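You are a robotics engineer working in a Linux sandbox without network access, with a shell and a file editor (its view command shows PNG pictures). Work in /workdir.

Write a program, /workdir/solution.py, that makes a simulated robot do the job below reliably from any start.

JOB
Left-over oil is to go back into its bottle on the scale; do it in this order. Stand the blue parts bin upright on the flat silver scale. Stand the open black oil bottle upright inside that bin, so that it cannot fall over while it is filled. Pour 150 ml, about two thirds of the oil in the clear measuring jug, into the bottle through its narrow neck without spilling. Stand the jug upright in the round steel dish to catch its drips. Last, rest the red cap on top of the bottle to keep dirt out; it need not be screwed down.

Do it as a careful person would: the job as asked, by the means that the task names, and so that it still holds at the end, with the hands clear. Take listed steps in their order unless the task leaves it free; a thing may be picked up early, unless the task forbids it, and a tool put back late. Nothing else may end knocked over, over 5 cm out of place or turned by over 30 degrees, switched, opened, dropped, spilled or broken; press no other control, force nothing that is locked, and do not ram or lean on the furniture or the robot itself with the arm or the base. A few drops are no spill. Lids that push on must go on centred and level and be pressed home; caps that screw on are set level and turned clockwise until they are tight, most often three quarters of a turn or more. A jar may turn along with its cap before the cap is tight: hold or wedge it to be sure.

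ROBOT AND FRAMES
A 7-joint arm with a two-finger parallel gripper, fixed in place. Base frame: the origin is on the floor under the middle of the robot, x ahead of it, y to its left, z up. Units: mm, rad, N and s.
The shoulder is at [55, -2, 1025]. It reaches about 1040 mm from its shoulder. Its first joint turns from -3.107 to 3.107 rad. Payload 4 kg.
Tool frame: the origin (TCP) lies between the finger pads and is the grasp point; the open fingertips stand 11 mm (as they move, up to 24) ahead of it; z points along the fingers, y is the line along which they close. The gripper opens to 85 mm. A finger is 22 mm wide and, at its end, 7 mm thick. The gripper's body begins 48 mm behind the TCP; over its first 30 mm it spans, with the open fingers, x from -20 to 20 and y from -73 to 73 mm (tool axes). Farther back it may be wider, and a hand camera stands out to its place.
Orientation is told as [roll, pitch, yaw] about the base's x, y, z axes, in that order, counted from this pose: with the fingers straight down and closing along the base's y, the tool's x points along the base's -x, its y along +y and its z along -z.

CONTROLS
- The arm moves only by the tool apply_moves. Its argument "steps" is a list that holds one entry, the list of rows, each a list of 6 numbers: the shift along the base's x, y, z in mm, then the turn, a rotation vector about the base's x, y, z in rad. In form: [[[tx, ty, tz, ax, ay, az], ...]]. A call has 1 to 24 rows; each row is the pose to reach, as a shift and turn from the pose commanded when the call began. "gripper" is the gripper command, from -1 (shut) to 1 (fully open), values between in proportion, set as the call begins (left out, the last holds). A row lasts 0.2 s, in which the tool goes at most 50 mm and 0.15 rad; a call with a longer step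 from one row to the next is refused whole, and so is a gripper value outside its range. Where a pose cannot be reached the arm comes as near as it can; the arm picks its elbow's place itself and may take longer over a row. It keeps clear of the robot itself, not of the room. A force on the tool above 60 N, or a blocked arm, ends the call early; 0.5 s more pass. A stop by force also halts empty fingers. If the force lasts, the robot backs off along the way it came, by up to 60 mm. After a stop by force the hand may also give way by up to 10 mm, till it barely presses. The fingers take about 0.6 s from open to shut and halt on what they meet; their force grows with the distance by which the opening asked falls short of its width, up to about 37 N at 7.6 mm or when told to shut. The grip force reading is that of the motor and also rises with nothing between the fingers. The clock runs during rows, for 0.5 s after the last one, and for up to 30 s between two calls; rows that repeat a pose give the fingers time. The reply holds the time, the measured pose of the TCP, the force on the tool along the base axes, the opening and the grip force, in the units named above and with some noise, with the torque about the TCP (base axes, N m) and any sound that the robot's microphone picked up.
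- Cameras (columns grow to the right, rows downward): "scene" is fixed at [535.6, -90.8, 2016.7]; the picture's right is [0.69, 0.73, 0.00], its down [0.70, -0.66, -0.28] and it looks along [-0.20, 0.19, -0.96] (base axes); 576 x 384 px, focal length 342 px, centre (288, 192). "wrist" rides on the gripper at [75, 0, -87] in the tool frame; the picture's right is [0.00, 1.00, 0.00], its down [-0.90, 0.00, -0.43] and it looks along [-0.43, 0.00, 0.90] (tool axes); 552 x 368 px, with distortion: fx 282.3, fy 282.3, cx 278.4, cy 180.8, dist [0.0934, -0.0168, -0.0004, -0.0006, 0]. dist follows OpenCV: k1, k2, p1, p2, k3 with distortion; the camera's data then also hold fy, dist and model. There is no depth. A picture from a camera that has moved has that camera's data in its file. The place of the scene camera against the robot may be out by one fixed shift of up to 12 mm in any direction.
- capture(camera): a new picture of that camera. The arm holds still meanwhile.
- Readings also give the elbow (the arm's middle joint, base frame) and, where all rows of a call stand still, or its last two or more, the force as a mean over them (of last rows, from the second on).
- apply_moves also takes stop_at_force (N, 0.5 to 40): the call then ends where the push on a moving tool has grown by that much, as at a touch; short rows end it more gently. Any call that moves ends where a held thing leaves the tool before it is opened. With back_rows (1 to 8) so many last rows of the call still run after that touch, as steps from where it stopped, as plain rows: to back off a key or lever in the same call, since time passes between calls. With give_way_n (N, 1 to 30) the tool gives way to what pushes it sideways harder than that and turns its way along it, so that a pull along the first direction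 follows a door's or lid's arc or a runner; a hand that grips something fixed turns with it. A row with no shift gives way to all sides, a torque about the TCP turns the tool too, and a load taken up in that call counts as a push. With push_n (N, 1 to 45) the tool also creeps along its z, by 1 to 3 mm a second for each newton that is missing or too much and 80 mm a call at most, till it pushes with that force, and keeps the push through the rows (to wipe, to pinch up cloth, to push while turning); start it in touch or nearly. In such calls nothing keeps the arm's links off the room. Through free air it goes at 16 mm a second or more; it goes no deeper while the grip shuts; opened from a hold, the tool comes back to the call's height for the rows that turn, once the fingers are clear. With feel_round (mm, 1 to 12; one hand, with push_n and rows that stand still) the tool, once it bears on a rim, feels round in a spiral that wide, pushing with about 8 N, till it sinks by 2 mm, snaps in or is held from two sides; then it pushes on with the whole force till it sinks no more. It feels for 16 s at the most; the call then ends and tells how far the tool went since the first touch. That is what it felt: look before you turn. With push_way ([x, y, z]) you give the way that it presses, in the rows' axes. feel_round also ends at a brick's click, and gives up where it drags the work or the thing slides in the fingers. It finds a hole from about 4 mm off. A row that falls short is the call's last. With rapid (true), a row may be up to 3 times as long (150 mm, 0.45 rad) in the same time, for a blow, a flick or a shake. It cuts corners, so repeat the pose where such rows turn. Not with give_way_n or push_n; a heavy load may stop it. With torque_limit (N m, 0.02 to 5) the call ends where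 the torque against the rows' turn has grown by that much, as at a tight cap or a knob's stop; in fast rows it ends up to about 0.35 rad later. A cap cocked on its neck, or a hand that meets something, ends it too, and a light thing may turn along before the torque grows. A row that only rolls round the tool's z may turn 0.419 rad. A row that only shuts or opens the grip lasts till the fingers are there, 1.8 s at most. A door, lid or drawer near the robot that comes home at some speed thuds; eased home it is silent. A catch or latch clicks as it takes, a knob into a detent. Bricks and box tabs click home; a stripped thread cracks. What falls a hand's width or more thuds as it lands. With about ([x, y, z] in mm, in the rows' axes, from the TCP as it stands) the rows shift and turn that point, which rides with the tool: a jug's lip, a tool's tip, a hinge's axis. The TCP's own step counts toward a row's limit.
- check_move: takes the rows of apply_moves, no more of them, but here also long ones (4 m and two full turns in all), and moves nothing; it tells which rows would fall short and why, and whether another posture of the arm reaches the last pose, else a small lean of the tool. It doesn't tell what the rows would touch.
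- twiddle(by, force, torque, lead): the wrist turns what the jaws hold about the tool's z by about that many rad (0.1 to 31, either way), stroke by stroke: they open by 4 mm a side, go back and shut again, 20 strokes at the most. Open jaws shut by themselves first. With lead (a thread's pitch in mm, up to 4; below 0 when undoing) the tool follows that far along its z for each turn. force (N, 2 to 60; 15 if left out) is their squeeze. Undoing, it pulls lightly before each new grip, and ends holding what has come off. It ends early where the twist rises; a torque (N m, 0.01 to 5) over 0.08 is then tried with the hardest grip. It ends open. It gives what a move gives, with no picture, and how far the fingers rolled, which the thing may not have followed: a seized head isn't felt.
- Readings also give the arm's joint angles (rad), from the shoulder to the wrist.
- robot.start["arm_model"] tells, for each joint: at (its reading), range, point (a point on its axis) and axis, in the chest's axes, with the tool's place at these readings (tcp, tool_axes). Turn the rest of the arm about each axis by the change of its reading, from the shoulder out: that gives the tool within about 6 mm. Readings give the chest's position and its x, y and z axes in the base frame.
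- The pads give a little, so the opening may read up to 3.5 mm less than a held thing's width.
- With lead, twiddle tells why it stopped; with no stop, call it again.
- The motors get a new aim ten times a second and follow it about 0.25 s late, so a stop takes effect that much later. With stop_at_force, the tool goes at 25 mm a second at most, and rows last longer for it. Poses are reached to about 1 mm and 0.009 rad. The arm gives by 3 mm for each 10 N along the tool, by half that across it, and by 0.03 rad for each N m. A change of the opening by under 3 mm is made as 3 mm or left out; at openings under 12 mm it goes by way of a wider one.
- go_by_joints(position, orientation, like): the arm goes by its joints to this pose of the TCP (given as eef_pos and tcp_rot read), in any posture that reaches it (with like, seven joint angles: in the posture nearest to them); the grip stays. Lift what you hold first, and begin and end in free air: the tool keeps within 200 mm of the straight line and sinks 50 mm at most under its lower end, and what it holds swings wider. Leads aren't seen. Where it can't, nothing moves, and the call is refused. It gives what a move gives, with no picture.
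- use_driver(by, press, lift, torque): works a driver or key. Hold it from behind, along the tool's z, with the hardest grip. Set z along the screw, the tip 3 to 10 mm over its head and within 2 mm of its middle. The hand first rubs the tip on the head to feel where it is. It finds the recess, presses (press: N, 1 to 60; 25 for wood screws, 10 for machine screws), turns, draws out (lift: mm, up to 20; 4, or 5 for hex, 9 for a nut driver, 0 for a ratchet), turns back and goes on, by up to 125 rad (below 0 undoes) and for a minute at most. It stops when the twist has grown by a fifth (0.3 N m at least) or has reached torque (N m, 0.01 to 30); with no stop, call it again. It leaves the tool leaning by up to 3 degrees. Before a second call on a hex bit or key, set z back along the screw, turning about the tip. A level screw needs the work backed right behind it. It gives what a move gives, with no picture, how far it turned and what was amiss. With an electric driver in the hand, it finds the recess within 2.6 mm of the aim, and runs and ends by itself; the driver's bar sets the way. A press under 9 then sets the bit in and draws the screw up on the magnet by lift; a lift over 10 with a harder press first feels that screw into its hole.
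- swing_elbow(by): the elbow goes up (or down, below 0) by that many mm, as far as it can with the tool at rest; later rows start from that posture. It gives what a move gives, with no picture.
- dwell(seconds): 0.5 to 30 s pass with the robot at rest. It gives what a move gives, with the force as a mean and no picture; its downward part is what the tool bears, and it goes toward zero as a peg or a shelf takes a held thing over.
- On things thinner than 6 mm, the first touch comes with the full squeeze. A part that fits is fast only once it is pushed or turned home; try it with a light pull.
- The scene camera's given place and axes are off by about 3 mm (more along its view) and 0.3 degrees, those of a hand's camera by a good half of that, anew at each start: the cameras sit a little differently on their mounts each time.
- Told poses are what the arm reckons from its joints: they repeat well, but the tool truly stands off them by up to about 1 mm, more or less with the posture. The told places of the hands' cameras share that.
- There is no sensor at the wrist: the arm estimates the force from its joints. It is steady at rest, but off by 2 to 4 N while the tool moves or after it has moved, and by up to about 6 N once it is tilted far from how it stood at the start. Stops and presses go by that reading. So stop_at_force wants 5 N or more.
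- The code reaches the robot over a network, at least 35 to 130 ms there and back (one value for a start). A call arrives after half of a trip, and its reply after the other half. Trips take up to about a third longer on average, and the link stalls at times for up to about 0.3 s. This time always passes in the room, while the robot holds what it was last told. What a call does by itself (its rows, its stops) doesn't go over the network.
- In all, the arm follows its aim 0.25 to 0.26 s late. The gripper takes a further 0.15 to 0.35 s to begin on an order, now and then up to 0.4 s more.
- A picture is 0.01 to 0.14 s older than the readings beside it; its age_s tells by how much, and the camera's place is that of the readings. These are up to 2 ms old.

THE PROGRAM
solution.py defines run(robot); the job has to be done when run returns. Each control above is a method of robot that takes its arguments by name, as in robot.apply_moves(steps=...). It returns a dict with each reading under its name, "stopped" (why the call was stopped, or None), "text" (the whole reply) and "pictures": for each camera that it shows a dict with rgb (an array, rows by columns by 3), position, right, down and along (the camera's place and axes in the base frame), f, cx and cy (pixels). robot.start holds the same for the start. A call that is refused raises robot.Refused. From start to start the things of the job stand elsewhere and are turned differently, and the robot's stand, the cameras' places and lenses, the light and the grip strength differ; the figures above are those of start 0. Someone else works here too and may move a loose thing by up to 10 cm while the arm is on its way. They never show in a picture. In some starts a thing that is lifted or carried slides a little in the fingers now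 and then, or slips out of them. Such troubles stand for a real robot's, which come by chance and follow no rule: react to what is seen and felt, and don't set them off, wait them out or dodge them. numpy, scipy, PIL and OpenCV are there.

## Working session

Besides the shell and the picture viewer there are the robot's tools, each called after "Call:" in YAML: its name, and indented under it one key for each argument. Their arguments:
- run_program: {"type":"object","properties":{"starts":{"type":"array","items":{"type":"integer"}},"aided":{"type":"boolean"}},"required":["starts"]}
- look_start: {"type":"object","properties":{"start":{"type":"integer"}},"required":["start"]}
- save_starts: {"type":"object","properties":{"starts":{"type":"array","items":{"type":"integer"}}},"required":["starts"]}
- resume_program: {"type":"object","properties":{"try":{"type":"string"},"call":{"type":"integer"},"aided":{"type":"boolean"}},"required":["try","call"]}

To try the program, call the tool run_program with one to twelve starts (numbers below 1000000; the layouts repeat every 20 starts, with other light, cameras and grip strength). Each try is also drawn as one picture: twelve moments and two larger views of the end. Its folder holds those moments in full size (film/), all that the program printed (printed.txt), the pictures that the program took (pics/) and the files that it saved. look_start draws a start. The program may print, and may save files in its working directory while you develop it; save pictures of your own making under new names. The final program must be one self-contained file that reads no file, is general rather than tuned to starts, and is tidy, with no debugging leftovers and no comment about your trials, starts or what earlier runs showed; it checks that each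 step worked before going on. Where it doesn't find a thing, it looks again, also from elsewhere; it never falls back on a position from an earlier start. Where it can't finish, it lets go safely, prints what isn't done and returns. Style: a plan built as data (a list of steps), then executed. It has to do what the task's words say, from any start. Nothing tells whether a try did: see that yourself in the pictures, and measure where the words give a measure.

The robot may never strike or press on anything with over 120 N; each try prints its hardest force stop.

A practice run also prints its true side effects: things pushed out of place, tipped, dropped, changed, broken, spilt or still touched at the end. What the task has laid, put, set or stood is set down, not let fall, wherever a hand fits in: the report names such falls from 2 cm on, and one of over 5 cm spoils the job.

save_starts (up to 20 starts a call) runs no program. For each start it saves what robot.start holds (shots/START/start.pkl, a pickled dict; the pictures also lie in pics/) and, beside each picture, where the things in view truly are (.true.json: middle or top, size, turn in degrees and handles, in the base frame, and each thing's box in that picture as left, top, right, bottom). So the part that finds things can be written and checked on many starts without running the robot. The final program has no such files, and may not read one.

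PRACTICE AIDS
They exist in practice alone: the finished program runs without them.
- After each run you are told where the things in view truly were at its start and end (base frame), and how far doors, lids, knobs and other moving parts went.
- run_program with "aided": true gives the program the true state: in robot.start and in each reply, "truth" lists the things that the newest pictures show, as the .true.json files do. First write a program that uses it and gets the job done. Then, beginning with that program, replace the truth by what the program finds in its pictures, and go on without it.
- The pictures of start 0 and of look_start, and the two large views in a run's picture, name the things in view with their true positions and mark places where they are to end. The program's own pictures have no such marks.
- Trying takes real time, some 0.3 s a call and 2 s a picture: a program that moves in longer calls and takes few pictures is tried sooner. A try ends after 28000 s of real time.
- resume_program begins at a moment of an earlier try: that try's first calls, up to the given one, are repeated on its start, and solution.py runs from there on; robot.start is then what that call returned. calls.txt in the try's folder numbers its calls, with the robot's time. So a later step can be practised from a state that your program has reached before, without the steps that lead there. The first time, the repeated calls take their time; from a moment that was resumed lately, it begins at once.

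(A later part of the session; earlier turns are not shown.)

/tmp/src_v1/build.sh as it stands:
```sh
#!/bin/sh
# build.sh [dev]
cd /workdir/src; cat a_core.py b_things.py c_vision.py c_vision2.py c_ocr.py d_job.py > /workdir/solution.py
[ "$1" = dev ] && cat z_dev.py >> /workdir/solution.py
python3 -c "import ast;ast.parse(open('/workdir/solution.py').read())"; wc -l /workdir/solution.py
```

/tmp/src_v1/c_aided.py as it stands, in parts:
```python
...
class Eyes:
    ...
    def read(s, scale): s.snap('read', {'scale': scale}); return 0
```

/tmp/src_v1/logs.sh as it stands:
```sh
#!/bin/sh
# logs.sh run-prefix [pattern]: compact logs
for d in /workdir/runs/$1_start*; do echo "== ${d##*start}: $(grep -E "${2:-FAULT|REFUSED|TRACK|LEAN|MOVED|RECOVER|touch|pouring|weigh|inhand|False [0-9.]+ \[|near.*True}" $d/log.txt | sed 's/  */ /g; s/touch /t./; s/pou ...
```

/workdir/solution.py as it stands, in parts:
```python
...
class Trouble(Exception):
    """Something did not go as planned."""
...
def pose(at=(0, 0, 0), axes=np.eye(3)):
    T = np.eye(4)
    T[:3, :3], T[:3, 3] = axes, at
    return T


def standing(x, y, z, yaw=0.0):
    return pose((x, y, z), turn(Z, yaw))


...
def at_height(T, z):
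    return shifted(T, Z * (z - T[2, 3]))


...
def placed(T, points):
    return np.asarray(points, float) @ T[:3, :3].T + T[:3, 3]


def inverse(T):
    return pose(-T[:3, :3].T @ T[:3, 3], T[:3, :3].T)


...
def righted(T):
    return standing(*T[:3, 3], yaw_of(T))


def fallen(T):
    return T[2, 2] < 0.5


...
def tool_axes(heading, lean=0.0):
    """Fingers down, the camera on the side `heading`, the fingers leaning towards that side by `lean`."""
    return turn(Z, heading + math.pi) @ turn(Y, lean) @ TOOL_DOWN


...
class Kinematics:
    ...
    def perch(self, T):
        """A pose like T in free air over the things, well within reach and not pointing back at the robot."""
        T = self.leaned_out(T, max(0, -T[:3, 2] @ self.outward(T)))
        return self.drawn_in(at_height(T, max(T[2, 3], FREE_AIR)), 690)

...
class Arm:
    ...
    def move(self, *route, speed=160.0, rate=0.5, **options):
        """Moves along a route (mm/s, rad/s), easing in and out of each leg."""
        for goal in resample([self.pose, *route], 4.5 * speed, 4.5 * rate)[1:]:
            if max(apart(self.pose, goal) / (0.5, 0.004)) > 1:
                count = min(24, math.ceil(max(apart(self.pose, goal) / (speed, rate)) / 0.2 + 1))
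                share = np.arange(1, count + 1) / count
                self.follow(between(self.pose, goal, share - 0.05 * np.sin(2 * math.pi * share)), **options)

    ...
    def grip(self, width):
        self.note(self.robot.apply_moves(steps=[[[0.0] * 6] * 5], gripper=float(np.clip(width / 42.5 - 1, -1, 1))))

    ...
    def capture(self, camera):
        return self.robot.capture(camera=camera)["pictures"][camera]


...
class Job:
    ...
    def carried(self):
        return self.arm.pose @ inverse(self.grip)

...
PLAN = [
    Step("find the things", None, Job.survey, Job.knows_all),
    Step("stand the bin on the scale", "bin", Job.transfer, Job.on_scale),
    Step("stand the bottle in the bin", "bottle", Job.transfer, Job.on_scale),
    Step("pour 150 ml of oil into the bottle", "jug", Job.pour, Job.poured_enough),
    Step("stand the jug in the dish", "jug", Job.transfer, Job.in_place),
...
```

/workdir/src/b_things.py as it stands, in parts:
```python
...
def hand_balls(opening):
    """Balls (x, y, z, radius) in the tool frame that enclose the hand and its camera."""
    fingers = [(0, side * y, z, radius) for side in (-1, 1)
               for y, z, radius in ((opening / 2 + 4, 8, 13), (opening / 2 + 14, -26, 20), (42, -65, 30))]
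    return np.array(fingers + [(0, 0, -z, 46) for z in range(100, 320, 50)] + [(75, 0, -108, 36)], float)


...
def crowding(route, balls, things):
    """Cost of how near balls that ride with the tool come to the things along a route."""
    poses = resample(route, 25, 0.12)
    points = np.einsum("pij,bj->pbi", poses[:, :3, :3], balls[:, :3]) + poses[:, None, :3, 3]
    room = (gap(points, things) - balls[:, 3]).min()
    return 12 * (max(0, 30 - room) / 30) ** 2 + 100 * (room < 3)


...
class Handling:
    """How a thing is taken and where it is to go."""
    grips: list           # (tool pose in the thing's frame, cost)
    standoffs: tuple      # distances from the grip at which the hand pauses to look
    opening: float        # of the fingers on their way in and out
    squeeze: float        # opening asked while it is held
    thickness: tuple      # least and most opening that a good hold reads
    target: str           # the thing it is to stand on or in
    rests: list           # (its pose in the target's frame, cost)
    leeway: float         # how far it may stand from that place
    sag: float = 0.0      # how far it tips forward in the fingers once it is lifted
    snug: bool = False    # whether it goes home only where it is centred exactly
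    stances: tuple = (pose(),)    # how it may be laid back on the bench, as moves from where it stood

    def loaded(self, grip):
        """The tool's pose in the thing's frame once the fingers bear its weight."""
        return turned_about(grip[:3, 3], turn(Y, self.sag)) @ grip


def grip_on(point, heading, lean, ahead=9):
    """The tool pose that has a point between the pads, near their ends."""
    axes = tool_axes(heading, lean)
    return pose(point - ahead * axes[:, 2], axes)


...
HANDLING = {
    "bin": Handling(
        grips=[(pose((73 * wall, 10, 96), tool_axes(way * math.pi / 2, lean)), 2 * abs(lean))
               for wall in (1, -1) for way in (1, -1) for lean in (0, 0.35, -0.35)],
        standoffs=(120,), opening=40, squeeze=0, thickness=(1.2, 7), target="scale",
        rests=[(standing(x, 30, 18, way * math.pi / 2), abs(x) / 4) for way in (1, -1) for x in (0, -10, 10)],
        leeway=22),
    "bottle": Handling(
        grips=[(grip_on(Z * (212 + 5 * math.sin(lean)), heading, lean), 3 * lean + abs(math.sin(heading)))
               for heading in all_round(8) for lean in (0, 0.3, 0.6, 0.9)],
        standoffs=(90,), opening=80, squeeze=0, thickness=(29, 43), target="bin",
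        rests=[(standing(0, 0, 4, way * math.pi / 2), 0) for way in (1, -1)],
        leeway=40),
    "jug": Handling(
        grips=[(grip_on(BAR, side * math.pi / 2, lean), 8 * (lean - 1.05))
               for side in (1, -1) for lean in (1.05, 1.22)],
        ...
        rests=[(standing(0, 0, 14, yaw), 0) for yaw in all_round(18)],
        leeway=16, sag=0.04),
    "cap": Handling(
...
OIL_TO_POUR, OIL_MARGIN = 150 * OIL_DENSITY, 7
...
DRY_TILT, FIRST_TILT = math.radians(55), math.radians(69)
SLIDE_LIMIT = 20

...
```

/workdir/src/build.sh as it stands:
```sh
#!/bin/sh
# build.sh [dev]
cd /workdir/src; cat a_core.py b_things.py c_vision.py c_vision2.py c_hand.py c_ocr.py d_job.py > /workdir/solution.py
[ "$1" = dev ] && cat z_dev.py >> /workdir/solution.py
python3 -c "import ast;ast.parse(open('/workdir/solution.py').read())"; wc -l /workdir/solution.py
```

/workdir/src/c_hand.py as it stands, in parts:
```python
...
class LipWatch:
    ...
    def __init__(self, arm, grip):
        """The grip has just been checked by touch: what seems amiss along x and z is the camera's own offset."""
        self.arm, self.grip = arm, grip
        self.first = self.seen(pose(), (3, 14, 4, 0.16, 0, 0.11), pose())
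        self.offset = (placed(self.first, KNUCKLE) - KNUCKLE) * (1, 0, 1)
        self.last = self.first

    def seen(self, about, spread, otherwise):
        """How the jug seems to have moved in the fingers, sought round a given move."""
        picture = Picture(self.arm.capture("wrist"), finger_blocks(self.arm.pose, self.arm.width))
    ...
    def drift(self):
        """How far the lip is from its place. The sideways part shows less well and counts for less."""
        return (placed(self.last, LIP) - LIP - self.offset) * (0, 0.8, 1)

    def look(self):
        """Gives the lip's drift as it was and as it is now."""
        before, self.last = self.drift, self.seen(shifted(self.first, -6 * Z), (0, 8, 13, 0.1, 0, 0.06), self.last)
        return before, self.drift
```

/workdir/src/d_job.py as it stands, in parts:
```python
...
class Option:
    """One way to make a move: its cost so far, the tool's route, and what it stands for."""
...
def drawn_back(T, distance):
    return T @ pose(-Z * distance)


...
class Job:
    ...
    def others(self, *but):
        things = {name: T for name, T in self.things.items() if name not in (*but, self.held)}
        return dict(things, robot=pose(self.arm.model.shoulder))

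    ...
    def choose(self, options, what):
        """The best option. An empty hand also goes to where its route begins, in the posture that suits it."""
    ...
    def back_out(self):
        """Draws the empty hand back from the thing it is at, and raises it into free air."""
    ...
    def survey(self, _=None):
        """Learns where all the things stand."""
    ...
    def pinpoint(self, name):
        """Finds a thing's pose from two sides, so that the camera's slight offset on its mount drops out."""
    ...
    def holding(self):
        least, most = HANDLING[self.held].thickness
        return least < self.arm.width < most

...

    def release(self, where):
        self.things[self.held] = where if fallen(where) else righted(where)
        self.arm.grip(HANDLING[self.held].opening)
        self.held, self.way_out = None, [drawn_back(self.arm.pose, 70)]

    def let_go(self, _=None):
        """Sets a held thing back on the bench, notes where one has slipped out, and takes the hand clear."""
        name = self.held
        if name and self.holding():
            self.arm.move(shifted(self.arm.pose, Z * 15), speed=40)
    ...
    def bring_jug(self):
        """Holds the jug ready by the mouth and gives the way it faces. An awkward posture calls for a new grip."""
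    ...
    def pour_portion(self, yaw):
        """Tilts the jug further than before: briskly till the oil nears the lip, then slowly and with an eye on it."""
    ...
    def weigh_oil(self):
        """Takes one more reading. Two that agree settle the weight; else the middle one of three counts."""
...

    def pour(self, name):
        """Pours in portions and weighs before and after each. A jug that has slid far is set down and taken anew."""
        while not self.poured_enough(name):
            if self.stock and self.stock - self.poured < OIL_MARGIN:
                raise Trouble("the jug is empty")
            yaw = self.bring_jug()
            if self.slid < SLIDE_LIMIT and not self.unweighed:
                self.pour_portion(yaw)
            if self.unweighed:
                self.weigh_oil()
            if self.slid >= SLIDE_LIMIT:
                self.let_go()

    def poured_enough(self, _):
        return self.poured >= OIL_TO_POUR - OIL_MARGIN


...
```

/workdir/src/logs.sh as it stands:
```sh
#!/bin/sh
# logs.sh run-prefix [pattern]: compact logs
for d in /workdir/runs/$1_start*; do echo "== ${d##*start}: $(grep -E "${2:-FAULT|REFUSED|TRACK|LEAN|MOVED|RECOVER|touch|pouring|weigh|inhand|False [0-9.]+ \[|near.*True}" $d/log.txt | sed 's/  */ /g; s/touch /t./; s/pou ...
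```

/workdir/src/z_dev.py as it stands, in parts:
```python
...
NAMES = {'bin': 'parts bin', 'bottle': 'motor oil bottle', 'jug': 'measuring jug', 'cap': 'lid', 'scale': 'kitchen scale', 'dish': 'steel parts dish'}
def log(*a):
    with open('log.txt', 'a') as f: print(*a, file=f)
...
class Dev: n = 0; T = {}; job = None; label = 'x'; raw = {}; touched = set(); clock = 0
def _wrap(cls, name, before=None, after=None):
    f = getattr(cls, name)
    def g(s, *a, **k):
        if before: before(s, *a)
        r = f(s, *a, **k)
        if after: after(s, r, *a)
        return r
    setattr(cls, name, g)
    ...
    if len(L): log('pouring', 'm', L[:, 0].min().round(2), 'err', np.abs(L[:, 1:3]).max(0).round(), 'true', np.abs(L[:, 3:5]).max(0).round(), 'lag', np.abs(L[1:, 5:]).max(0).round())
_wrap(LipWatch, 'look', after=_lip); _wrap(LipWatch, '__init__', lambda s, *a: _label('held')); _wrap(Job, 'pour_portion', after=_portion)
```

```bash
cd /workdir/src; cat sub.py; python3 - <<'E'
def sub(f,a,b):
    s=open(f).read(); assert s.count(a)==1,(f,a,s.count(a)); open(f,'w').write(s.replace(a,b))
sub('c_hand.py','''        self.last = self.first

''','''        self.last = self.first
        self.check(13)

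''')
sub('c_hand.py','''    def look(self):
''','''    def check(self, limit):
        if abs(self.drift[1]) > limit:
            raise Trouble("the jug has turned in the fingers")

    def look(self):
''')
sub('c_hand.py','''self.last)
        return before, self.drift''','''self.last)
        self.check(17)
        return before, self.drift''')
sub('d_job.py','''    def release(self, where):
        self.things[self.held] = where if fallen(where) else righted(where)
        self.arm.grip(HANDLING[self.held].opening)
        self.held, self.way_out = None, [drawn_back(self.arm.pose, 70)]
''','''    def release(self, where):
        """Opens the fingers. Where a handle has slid down onto them, their way out begins by sinking clear of it."""
        how, free = HANDLING[self.held], self.arm.pose
        if how.hooks and self.holding():
            free = at_height(free, min(free[2, 3], (where @ self.grip)[2, 3] - self.slid))
        self.things[self.held] = where if fallen(where) else righted(where)
        self.arm.grip(how.opening)
        self.held, self.way_out = None, [free, drawn_back(free, 70)]
''')
sub('b_things.py','''    snug: bool = False ''','''    hooks: bool = False   # whether a finger reaches through a handle
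    snug: bool = False ''')
sub('b_things.py','leeway=16, sag=0.04)','leeway=16, sag=0.04, hooks=True)')
sub('b_things.py','SLIDE_LIMIT = 20','SLIDE_LIMIT = 15')
E
./build.sh dev; cat >> ../solution.py <<'E'

def run(robot):
    job = Job(robot); job.survey(); job.pinpoint('bottle'); B = job.things['bottle']; arm = job.arm
    def probe(label, grips, opening=84):
        opts = []
        for flip in (0, math.pi):
            Ts = [B @ standing(0, 0, 0, flip) @ g for g in grips]; hover = drawn_back(Ts[0], 90); route = [arm.model.perch(hover), hover, *Ts]
            opts.append(Option(crowding(route, hand_balls(85), job.others('bottle')), route))
        route = job.choose(opts, 'probe').route; arm.grip(opening); arm.move(route[1]); out = []
        for T in route[2:]:
            try: arm.move(T, speed=25, stop_at_force=8.0)
            except Trouble as e: out.append(str(e)[:40]); break
            arm.grip(0); out.append(arm.width); arm.grip(opening)
        print(label, out); job.way_out = [drawn_back(arm.pose, 90)]
    zs = [226, 221, 216, 212, 208, 204, 200, 195, 190, 185]
    probe(f'top narrow tcp z {zs}', [pose(Z * z, tool_axes(0, 0)) for z in zs])
    probe(f'top wide tcp z {zs[:7]}', [pose(Z * z, tool_axes(math.pi / 2, 0)) for z in zs[:7]])
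    zs = [232, 226, 220, 214, 208, 202, 196, 190, 180, 170, 160, 150, 140]
    probe(f'side z {zs}', [grip_on(np.array([0 if z > 185 else 30, 0, z]), 0, 1.3) for z in zs])
    job.back_out()
E
```

```text
def sub(fn,*pairs):
    s=open(fn).read()
    for a,b in zip(pairs[::2],pairs[1::2]):
        if isinstance(a,tuple):
            i=s.index(a[0]); j=s.index(a[1],i) if a[1] else len(s); s=s[:i]+b+s[j:]
        else:
            assert s.count(a)==1,(fn,a,s.count(a)); s=s.replace(a,b)
    open(fn,'w').write(s)
1721 /workdir/solution.py
```

Call:
run_program:
  starts: [0]
  aided: true

```text
start 0: the program ran to its end; ended at 222 s after 103 calls; force stops 0; side effects: none; picture: runs/049_start0/film.png
truly, at the start (base frame, mm): parts bin middle [141.0, 453.0, 922.0], turned -45.0 degrees; kitchen scale pan top [310.0, 324.0, 878.0], turned -45.0 degrees; motor oil bottle middle [396.0, 141.0, 971.0], turned -45.0 degrees; tub top [141.0, 453.0, 864.0], turned -45.0 degrees; measuring jug middle [562.0, 46.0, 932.0], turned -45.0 degrees; dish top [686.0, -106.0, 874.0], turned -45.0 degrees; lid middle [516.0, 233.0, 871.0], turned -45.0 degrees; kitchen scale tare button middle [275.0, 211.0, 879.0], slid to -0.0 (shut 0.0, open 2.0); steel parts dish middle [686.0, -106.0, 881.0], turned -45.0 degrees; kitchen scale middle [297.0, 311.0, 869.0], turned -45.0 degrees
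truly, at the end (base frame, mm): parts bin middle [141.0, 453.0, 922.0], turned -45.0 degrees; kitchen scale pan top [310.0, 324.0, 878.0], turned -45.0 degrees; motor oil bottle middle [398.0, 140.0, 971.0], turned -45.0 degrees; measuring jug middle [562.0, 46.0, 932.0], turned -45.0 degrees; dish top [686.0, -106.0, 874.0], turned -45.0 degrees; lid middle [516.0, 233.0, 871.0], turned -45.0 degrees; kitchen scale middle [297.0, 311.0, 869.0], turned -45.0 degrees
truly, parts that move: kitchen scale tare button slides from 0 (shut) to 2 (open) mm: -0 at the start, -0 to -0 on the way, -0 at the end
top narrow tcp z [226, 221, 216, 212, 208, 204, 200, 195, 190, 185] [33.9, 35.5, 38.1, 40.0, 41.6, 42.9, 44.8, 46.4, 48.3, 50.6]
top wide tcp z [226, 221, 216, 212, 208, 204, 200] [33.9, 35.2, 38.1, 39.7, 39.7, 46.7, 'the arm fell short of a pose']
side z [232, 226, 220, 214, 208, 202, 196, 190, 180, 170, 160, 150, 140] [33.6, 33.6, 33.6, 33.9, 37.8, 40.6, 43.5, 45.4, 49.3, 'the arm stopped: stopped in row 3: the f']
```

```bash
cd /workdir/src; cat fake.py; python3 - <<'E'
from sub import sub
sub('b_things.py', ('    "bottle": Handling(', '    "jug": Handling('), '''    "bottle": Handling(
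        grips=[(grip_on(Z * 141, heading, lean, 16), 4 * (lean - 0.8)) for heading in all_round(2) for lean in (0.8, 1)]
        + [(grip_on(Z * (212 + 5 * math.sin(lean)), heading, lean), 15 + 3 * lean + abs(math.sin(heading)))
           for heading in all_round(8) for lean in (0, 0.3, 0.6, 0.9)],
        standoffs=(110,), opening=85, squeeze=0, thickness=(29, 61), target="bin",
        rests=[(standing(0, 0, 4, way * math.pi / 2), 0) for way in (1, -1)],
        leeway=40),
''')
E
./build.sh
```

```text
# kinematic stand-in for the robot, to try the planner offline
import contextlib, io, sys, pickle, json, time, math, numpy as np, os
os.chdir('/tmp')
exec(''.join(open('/workdir/src/'+f).read() for f in ('a_core.py','b_things.py','c_vision.py','c_vision2.py','c_hand.py','c_ocr.py','d_job.py')))
exec(open('/workdir/src/z_dev.py').read().split('class Dev')[0])
class Fake:
    class Refused(Exception): pass
    def __init__(s,n,move=None):
        s.start=pickle.load(open(f'/workdir/shots/{n}/start.pkl','rb')); s.T=true_poses(json.load(open(f'/workdir/shots/{n}/pics/000_scene.true.json'))['things'])
        if move: move(s.T)
        s.K=Kinematics(s.start); s.q=np.array([s.start['joint angles']]); s.w=85; s.t=0; s.worst=0; s.room=1e3; s.swing=0
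    def cur(s): at,R,_,_=s.K.forward(s.q); return pose(at[0],R[0])
    def rep(s,stopped=None):
        T=s.cur(); return {'eef_pos':T[:3,3].tolist(),'tcp_rot':Rotation.from_matrix(T[:3,:3]@TOOL_DOWN).as_euler('xyz').tolist(),'joint angles':s.q[0].tolist(),'width':s.w,'stopped':stopped}
    def apply_moves(s,steps,gripper=None,stop_at_force=None):
        A=s.cur(); s.t+=.5+.2*len(steps[0]); prev=np.zeros(6); assert len(steps[0])<=24
        if gripper is not None: s.w=(gripper+1)*42.5
        for r in steps[0]:
            r=np.array(r); assert np.linalg.norm((r-prev)[:3])<=50 and np.linalg.norm(Rotation.from_matrix(turn(r[3:],1)@turn(prev[3:],1).T).as_rotvec())<=.15,(r,prev); prev=r
            s.q,c=s.K.track(s.q,pose(A[:3,3]+r[:3],turn(r[3:],1)@A[:3,:3])[None],4); s.worst=max(s.worst,c[0])
            if stop_at_force==6 and r[2]<-44: return s.rep('touch')
        return s.rep()
    def go_by_joints(s,position,orientation,like):
        q=s.q+np.linspace(0,1,30)[:,None]*(np.array(like)-s.q); at,R,pts,_=s.K.forward(q); b=hand_balls(s.w)
        P=np.einsum('pij,bj->pbi',R,b[:,:3])+at[:,None]; s.room=min(s.room,(gap(P,{k:v for k,v in J[0].things.items()})-b[:,3]).min()); s.swing+=np.abs(q[-1]-q[0]).max(); dip=min(at[0,2],at[-1,2])-at[:,2].min(); off=np.linalg.norm(np.cross(at-at[0],unit(at[-1]-at[0]+1e-6)),axis=1).max()
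        if dip>50: L.append((f'JUMP dip{dip:.0f} off{off:.0f} dq{np.abs(q[-1]-q[0]).max():.1f}',5,0))
        s.q=np.array([like]); s.t+=7; return s.rep()
    def dwell(s,seconds): s.t+=seconds; return s.rep()
J=[None]; L=[]; LipWatch.shift_of=lambda *a:None
Job.holding=lambda s:True
Job.wrist_picture=Job.scene_picture=lambda s:None
def _sv(s,_): J[0]=s; s.things.update(s.arm.robot.T); s.homes=dict(s.things)
Job.survey=_sv; Job.check_place=lambda s,n:None; Job.keep_track=lambda s:[]
PLAN[0]=PLAN[0]._replace(do=_sv)
best_stance=lambda p,n,near,l: Fit(1,near)
grams_shown=lambda p,S: 342 if not J[0].weights else 881+(0 if not (J[0].unweighed and J[0].unweighed[0]) else round(195-np.interp(J[0].unweighed[0],TILTS,OIL_HELD)))
_ch=Job.cheapest
def ch(s,options,what,any_posture=False,least=40):
    b,p=_ch(s,options,what,any_posture,least)
    if 0: T=b.route[-1]; e=placed(inverse(s.things['scale']),placed(T,CAMERA_AT))-DISPLAY; L.append((f'EYE{e.round()} up{(T@inverse(s.grip))[2,:3].round(1)}',9,0))
    L.append((what,round(b.cost,1),round(s.arm.model.rate([b.route],s.arm.joints,any_posture)[0][0],1))); return b,p
Job.cheapest=ch
if __name__=='__main__':
  for n in map(int,sys.argv[1:]):
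    L.clear(); f=Fake(n); t=time.time(); 
    with contextlib.redirect_stdout(io.StringIO()) as o: run(f)
    if 'All steps' not in o.getvalue() or 'Could' in o.getvalue(): print(o.getvalue())
    print(n,'sim',round(f.t),'cpu',round(time.time()-t),'worst',round(f.worst,1),'room',round(f.room),'swing',round(f.swing),' '.join(f"{a[0].replace('the ','').replace('look at ','L.')}:{a[1]}+{a[2]}" for a in L if a[1]+a[2]>4),flush=True)
1652 /workdir/solution.py
```

```bash
cd /workdir/src; sed -i 's/LipWatch.shift_of=lambda \*a:None/LipWatch.seen=lambda *a:pose()/' fake.py; export OMP_NUM_THREADS=1; (python3 fake.py 0 1 2 3 4 5 6 7 8 9 > /tmp/f0.txt 2>&1 & python3 fake.py 10 11 12 13 14 15 16 17 18 19 > /tmp/f1.txt 2>&1; wait); cat /tmp/f0.txt /tmp/f1.txt | python3 -c "
import sys,re
for l in sys.stdin:
    print(l.split(' cpu')[0], re.findall(r'worst \S+',l), re.findall(r'(?:take|carry) bottle:\S+',l)) if ' sim ' in l else print(l[:200],end='')"
```

```text
0 sim 555 ['worst 2.8'] []
1 sim 562 ['worst 0.8'] []
2 sim 554 ['worst 2.3'] []
3 sim 546 ['worst 7.2'] []
4 sim 546 ['worst 3.2'] ['take bottle:0.0+4.9']
5 sim 561 ['worst 0.6'] []
6 sim 556 ['worst 5.4'] []
7 sim 562 ['worst 0.6'] []
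8 sim 557 ['worst 5.4'] []
9 sim 546 ['worst 6.0'] []
10 sim 556 ['worst 1.5'] []
11 sim 555 ['worst 1.7'] []
12 sim 559 ['worst 2.2'] []
13 sim 558 ['worst 3.2'] []
14 sim 563 ['worst 1.7'] []
15 sim 558 ['worst 1.4'] []
16 sim 561 ['worst 0.6'] []
17 sim 556 ['worst 1.4'] []
18 sim 563 ['worst 1.7'] []
19 sim 563 ['worst 2.6'] ['take bottle:0.9+4.1']
```

```bash
cd /workdir/src; cat > z_short.py <<'E'

# ======== bin and bottle only (development only)
PLAN[1:] = [s._replace(worked=Job.in_place) for s in PLAN[1:3]]
def _inhand(s, *a):
    if s.held == 'bottle' and s.holding():
        s.arm.capture('scene'); t = Dev.raw.get(NAMES['bottle'])
        if t: log('inhand', s.arm.width, (placed(inverse(s.carried()), t['centre']) - [0, 0, 111.5]).round(0), t['tilt'], 'lean', round(math.acos(-s.grip[2, 2]), 2))
_wrap(Job, 'release', _inhand)
E
./build.sh dev; cat z_short.py >> ../solution.py
```

```text
1722 /workdir/solution.py
```

Call:
run_program:
  starts: [392125,270543,612340,63866,109,100]
  aided: true

```text
start 392125: the program ran to its end; ended at 191 s after 84 calls; force stops 0; side effects: none; picture: runs/050_start392125/film.png
truly, at the start (base frame, mm): parts bin middle [177.0, 559.0, 922.0], turned -45.0 degrees; kitchen scale pan top [345.0, 430.0, 878.0], turned -45.0 degrees; motor oil bottle middle [431.0, 247.0, 971.0], turned -45.0 degrees; tub top [177.0, 559.0, 864.0], turned -45.0 degrees; measuring jug middle [597.0, 152.0, 932.0], turned -45.0 degrees; dish top [721.0, 0.0, 874.0], turned -45.0 degrees; lid middle [552.0, 339.0, 871.0], turned -45.0 degrees; kitchen scale tare button middle [310.0, 317.0, 879.0], slid to -0.0 (shut 0.0, open 2.0); steel parts dish middle [721.0, 0.0, 881.0], turned -45.0 degrees
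truly, at the end (base frame, mm): parts bin middle [352.0, 440.0, 940.0], turned -135.0 degrees; motor oil bottle middle [351.0, 439.0, 993.0], turned -46.0 degrees; measuring jug middle [597.0, 152.0, 932.0], turned -45.0 degrees; dish top [721.0, 0.0, 874.0], turned -45.0 degrees; lid middle [552.0, 339.0, 871.0], turned -45.0 degrees; kitchen scale middle [332.0, 417.0, 869.0], turned -45.0 degrees; kitchen scale tare button middle [310.0, 317.0, 879.0], slid to -0.0 (shut 0.0, open 2.0); worn shaft seal middle [552.0, 670.0, 912.0], turned -45.0 degrees; pump impeller middle [552.0, 670.0, 904.0], turned -45.0 degrees
truly, parts that move: kitchen scale tare button slides from 0 (shut) to 2 (open) mm: -0 at the start, -0 to -0 on the way, -0 at the end
Poured 0 ml by the scale.
All steps are done.

start 270543: the program ran to its end; ended at 191 s after 85 calls; force stops 0; side effects: none; picture: runs/050_start270543/film.png
truly, at the start (base frame, mm): parts bin middle [106.0, 417.0, 922.0], turned -45.0 degrees; kitchen scale pan top [274.0, 288.0, 878.0], turned -45.0 degrees; motor oil bottle middle [361.0, 106.0, 971.0], turned -45.0 degrees; tub top [106.0, 417.0, 864.0], turned -45.0 degrees; measuring jug middle [527.0, 11.0, 932.0], turned -45.0 degrees; dish top [651.0, -141.0, 874.0], turned -45.0 degrees; lid middle [481.0, 198.0, 871.0], turned -45.0 degrees; kitchen scale tare button middle [240.0, 176.0, 879.0], slid to -0.0 (shut 0.0, open 2.0); steel parts dish middle [651.0, -141.0, 881.0], turned -45.0 degrees; kitchen scale middle [262.0, 276.0, 869.0], turned -45.0 degrees
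truly, at the end (base frame, mm): parts bin middle [275.0, 305.0, 940.0], turned -135.0 degrees; motor oil bottle middle [275.0, 303.0, 993.0], turned -45.0 degrees; measuring jug middle [527.0, 11.0, 932.0], turned -45.0 degrees; dish top [651.0, -141.0, 874.0], turned -45.0 degrees; lid middle [481.0, 198.0, 871.0], turned -45.0 degrees; kitchen scale middle [262.0, 276.0, 869.0], turned -45.0 degrees; kitchen scale tare button middle [240.0, 176.0, 879.0], slid to -0.0 (shut 0.0, open 2.0); worn shaft seal middle [481.0, 529.0, 912.0], turned -45.0 degrees; pump impeller middle [481.0, 529.0, 904.0], turned -45.0 degrees
truly, parts that move: kitchen scale tare button slides from 0 (shut) to 2 (open) mm: -0 at the start, -0 to -0 on the way, -0 at the end; repair kit box lid turns from 0 (shut) to 150 (open) degrees: -0 at the start, -0 to -0 on the way, -0 at the end
Poured 0 ml by the scale.
All steps are done.

start 612340: the program ran to its end; ended at 182 s after 84 calls; force stops 0; side effects: none; picture: runs/050_start612340/film.png
truly, at the start (base frame, mm): parts bin middle [141.0, 453.0, 922.0], turned -45.0 degrees; kitchen scale pan top [310.0, 324.0, 878.0], turned -45.0 degrees; motor oil bottle middle [396.0, 141.0, 971.0], turned -45.0 degrees; tub top [141.0, 453.0, 864.0], turned -45.0 degrees; measuring jug middle [562.0, 46.0, 932.0], turned -45.0 degrees; dish top [686.0, -106.0, 874.0], turned -45.0 degrees; lid middle [516.0, 233.0, 871.0], turned -45.0 degrees; kitchen scale tare button middle [275.0, 211.0, 879.0], slid to -0.0 (shut 0.0, open 2.0); steel parts dish middle [686.0, -106.0, 881.0], turned -45.0 degrees; kitchen scale middle [297.0, 311.0, 869.0], turned -45.0 degrees
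truly, at the end (base frame, mm): parts bin middle [312.0, 338.0, 940.0], turned -135.0 degrees; motor oil bottle middle [313.0, 337.0, 993.0], turned -46.0 degrees; measuring jug middle [562.0, 46.0, 932.0], turned -45.0 degrees; dish top [686.0, -106.0, 874.0], turned -45.0 degrees; lid middle [516.0, 233.0, 871.0], turned -45.0 degrees; kitchen scale middle [297.0, 311.0, 869.0], turned -45.0 degrees; kitchen scale tare button middle [275.0, 211.0, 879.0], slid to -0.0 (shut 0.0, open 2.0); worn shaft seal middle [517.0, 564.0, 912.0], turned -45.0 degrees; pump impeller middle [517.0, 564.0, 904.0], turned -45.0 degrees
truly, parts that move: kitchen scale tare button slides from 0 (shut) to 2 (open) mm: -0 at the start, -0 to -0 on the way, -0 at the end
Poured 0 ml by the scale.
All steps are done.

start 63866: the program ran to its end; ended at 196 s after 84 calls; force stops 0; side effects: none; picture: runs/050_start63866/film.png
truly, at the start (base frame, mm): parts bin middle [212.0, 453.0, 922.0], turned -45.0 degrees; kitchen scale pan top [380.0, 324.0, 878.0], turned -45.0 degrees; motor oil bottle middle [467.0, 141.0, 971.0], turned -45.0 degrees; tub top [212.0, 453.0, 864.0], turned -45.0 degrees; measuring jug middle [633.0, 46.0, 932.0], turned -45.0 degrees; dish top [757.0, -106.0, 874.0], turned -45.0 degrees; lid middle [587.0, 233.0, 871.0], turned -45.0 degrees; kitchen scale tare button middle [346.0, 211.0, 879.0], slid to -0.0 (shut 0.0, open 2.0); kitchen scale middle [368.0, 311.0, 869.0], turned -45.0 degrees
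truly, at the end (base frame, mm): parts bin middle [383.0, 338.0, 940.0], turned -135.0 degrees; motor oil bottle middle [381.0, 336.0, 993.0], turned -45.0 degrees; measuring jug middle [633.0, 46.0, 932.0], turned -45.0 degrees; dish top [757.0, -106.0, 874.0], turned -45.0 degrees; lid middle [587.0, 233.0, 871.0], turned -45.0 degrees; kitchen scale middle [368.0, 311.0, 869.0], turned -45.0 degrees; kitchen scale tare button middle [346.0, 211.0, 879.0], slid to -0.0 (shut 0.0, open 2.0); worn shaft seal middle [587.0, 564.0, 912.0], turned -45.0 degrees
truly, parts that move: kitchen scale tare button slides from 0 (shut) to 2 (open) mm: -0 at the start, -0 to -0 on the way, -0 at the end; repair kit box lid turns from 0 (shut) to 150 (open) degrees: -0 at the start, -0 to -0 on the way, -0 at the end; bearing box lid turns from 0 (shut) to 150 (open) degrees: -0 at the start, -0 to -0 on the way, -0 at the end
Poured 0 ml by the scale.
All steps are done.

start 109: the program ran to its end; ended at 201 s after 86 calls; force stops 0; side effects: none; picture: runs/050_start109/film.png
truly, at the start (base frame, mm): parts bin middle [106.0, 417.0, 922.0], turned -45.0 degrees; kitchen scale pan top [274.0, 288.0, 878.0], turned -45.0 degrees; motor oil bottle middle [361.0, 106.0, 971.0], turned -45.0 degrees; tub top [106.0, 417.0, 864.0], turned -45.0 degrees; measuring jug middle [527.0, 11.0, 932.0], turned -45.0 degrees; dish top [651.0, -141.0, 874.0], turned -45.0 degrees; lid middle [481.0, 198.0, 871.0], turned -45.0 degrees; kitchen scale tare button middle [240.0, 176.0, 879.0], slid to -0.0 (shut 0.0, open 2.0); steel parts dish middle [651.0, -141.0, 881.0], turned -45.0 degrees; kitchen scale middle [262.0, 276.0, 869.0], turned -45.0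 degrees
truly, at the end (base frame, mm): parts bin middle [276.0, 304.0, 940.0], turned -135.0 degrees; motor oil bottle middle [277.0, 304.0, 993.0], turned 135.0 degrees; measuring jug middle [527.0, 11.0, 932.0], turned -45.0 degrees; lid middle [481.0, 198.0, 871.0], turned -45.0 degrees; kitchen scale middle [262.0, 276.0, 869.0], turned -45.0 degrees; kitchen scale tare button middle [240.0, 176.0, 879.0], slid to -0.0 (shut 0.0, open 2.0); worn shaft seal middle [481.0, 529.0, 912.0], turned -45.0 degrees; shaft seal box lid middle [590.0, 520.0, 992.0], turned to -0.0 degrees (shut 0.0, open 150.0); pump impeller middle [481.0, 529.0, 904.0], turned -45.0 degrees
truly, parts that move: kitchen scale tare button slides from 0 (shut) to 2 (open) mm: -0 at the start, -0 to -0 on the way, -0 at the end; shaft seal box lid turns from 0 (shut) to 150 (open) degrees: -0 at the start, -0 to -0 on the way, -0 at the end; bearing box lid turns from 0 (shut) to 150 (open) degrees: -0 at the start, -0 to -0 on the way, -0 at the end; repair kit box lid turns from 0 (shut) to 150 (open) degrees: -0 at the start, -0 to -0 on the way, -0 at the end
Poured 0 ml by the scale.
All steps are done.

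start 100: the program ran to its end; ended at 198 s after 85 calls; force stops 0; side effects: none; picture: runs/050_start100/film.png
truly, at the start (base frame, mm): parts bin middle [141.0, 453.0, 922.0], turned -45.0 degrees; kitchen scale pan top [310.0, 324.0, 878.0], turned -45.0 degrees; motor oil bottle middle [396.0, 141.0, 971.0], turned -45.0 degrees; tub top [141.0, 453.0, 864.0], turned -45.0 degrees; measuring jug middle [562.0, 46.0, 932.0], turned -45.0 degrees; dish top [686.0, -106.0, 874.0], turned -45.0 degrees; lid middle [516.0, 233.0, 871.0], turned -45.0 degrees; kitchen scale tare button middle [275.0, 211.0, 879.0], slid to -0.0 (shut 0.0, open 2.0); steel parts dish middle [686.0, -106.0, 881.0], turned -45.0 degrees; kitchen scale middle [297.0, 311.0, 869.0], turned -45.0 degrees
truly, at the end (base frame, mm): parts bin middle [313.0, 338.0, 940.0], turned -135.0 degrees; motor oil bottle middle [313.0, 337.0, 993.0], turned 135.0 degrees; measuring jug middle [562.0, 46.0, 932.0], turned -45.0 degrees; dish top [686.0, -106.0, 874.0], turned -45.0 degrees; lid middle [516.0, 233.0, 871.0], turned -45.0 degrees; kitchen scale middle [297.0, 311.0, 869.0], turned -45.0 degrees; kitchen scale tare button middle [275.0, 211.0, 879.0], slid to -0.0 (shut 0.0, open 2.0); worn shaft seal middle [517.0, 564.0, 912.0], turned -45.0 degrees
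truly, parts that move: kitchen scale tare button slides from 0 (shut) to 2 (open) mm: -0 at the start, -0 to -0 on the way, -0 at the end; shaft seal box lid turns from 0 (shut) to 150 (open) degrees: -0 at the start, -0 to -0 on the way, -0 at the end; bearing box lid turns from 0 (shut) to 150 (open) degrees: -0 at the start, -0 to -0 on the way, -0 at the end; repair kit box lid turns from 0 (shut) to 150 (open) degrees: -0 at the start, -0 to -0 on the way, -0 at the end
Poured 0 ml by the scale.
All steps are done.
```

```bash
cd /workdir/src; ./logs.sh 050
```

```text
== 100: t.bin 2.9;t.bottle 0.7;I57.6 [-1. 0. -0.] 0 lean 0.8;
== 109: t.bin 1.3;t.bottle 0.4;I57.5 [1. -0. 0.] 0 lean 0.8;
== 270543: t.bin 2.1;t.bottle 14.3;I57.4 [0. -1. -14.] 1 lean 0.8;
== 392125: t.bin 1.4;t.bottle 0.5;I57.6 [-1. 1. 0.] 0 lean 0.8;
== 612340: t.bin 1.5;t.bottle 7.7;I57.5 [-1. 0. -7.] 0 lean 0.8;
== 63866: t.bin 5.1;t.bottle 0.4;I57.6 [1. 0. 0.] 0 lean 0.8;
```

```bash
cd /workdir/src; python3 - <<'E'
from sub import sub
sub('b_things.py', ('    "bottle": Handling(', '        standoffs=(110,)'), '''    "bottle": Handling(
        grips=[(grip_on(Z * 141, heading, 0.8, 16), 0) for heading in all_round(2)]
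        + [(grip_on(Z * (212 + 5 * math.sin(lean)), heading, lean), 15 + 3 * lean + abs(math.sin(heading)))
           for heading in all_round(8) for lean in (0, 0.3, 0.6, 0.9)],
''')
sub('d_job.py', ('    def pour(self, name):', '    def poured_enough'), '''    def pour(self, name):
        """Pours in portions and weighs before and after each. A jug that has slid far is set down and taken anew."""
        for _ in range(POURING_ROUNDS):
            if self.poured_enough(name):
                return
            if self.stock and self.stock - self.poured < OIL_MARGIN:
                raise Trouble("the jug is empty")
            yaw = self.bring_jug()
            if self.slid < SLIDE_LIMIT and not self.unweighed:
                self.pour_portion(yaw)
            if self.slid >= SLIDE_LIMIT:
                self.let_go()
            if self.unweighed:
                self.weigh_oil()

''')
sub('b_things.py', 'SLIDE_LIMIT = 15\n', 'SLIDE_LIMIT = 15\nPOURING_ROUNDS = 16\n')
E
./build.sh; export OMP_NUM_THREADS=1; (python3 fake.py 0 1 2 3 4 5 6 7 8 9 > /tmp/f0.txt 2>&1 & python3 fake.py 10 11 12 13 14 15 16 17 18 19 > /tmp/f1.txt 2>&1; wait); cat /tmp/f0.txt /tmp/f1.txt | python3 -c "
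import sys,re
for l in sys.stdin:
    print(l.split(' sim')[0], *re.findall(r'worst \S+',l), *re.findall(r'(?:take|carry) bottle:\S+',l),end='; ') if ' sim ' in l else print(l[:200],end='')"
python3 - <<'E'
from sub import sub
sub('z_dev.py', "_wrap(LipWatch, 'look', after=_lip)", '''def _rel(s, r, where):
    if Dev.rel == 'jug': log('release sink', round(float(s.arm.pose[2, 3] - s.way_out[0][2, 3]), 1), 'slid', round(float(s.slid), 1))
_wrap(Job, 'release', lambda s, w: setattr(Dev, 'rel', s.held), _rel)
_wrap(LipWatch, '__init__', after=lambda s, r, *a: log('inhand first', round(float(Dev.hm), 2), s.drift[1:].round(0)))
_wrap(LipWatch, 'look', after=_lip)''')
E
sed -i 's/inhand|False/inhand|release|False/' logs.sh; ./build.sh dev
```

```text
1655 /workdir/solution.py
0 worst 2.8; 1 worst 0.8; 2 worst 2.3; 3 worst 7.2; 4 worst 3.2 take bottle:0.0+4.9; 5 worst 0.6; 6 worst 5.4; 7 worst 0.6; 8 worst 5.4; 9 worst 6.0; 10 worst 1.5; 11 worst 1.7; 12 worst 2.2; 13 worst 3.2; 14 worst 1.7; 15 worst 1.4; 16 worst 0.6; 17 worst 1.4; 18 worst 1.7; 19 worst 2.6 take bottle:0.9+4.1; 1729 /workdir/solution.py
```

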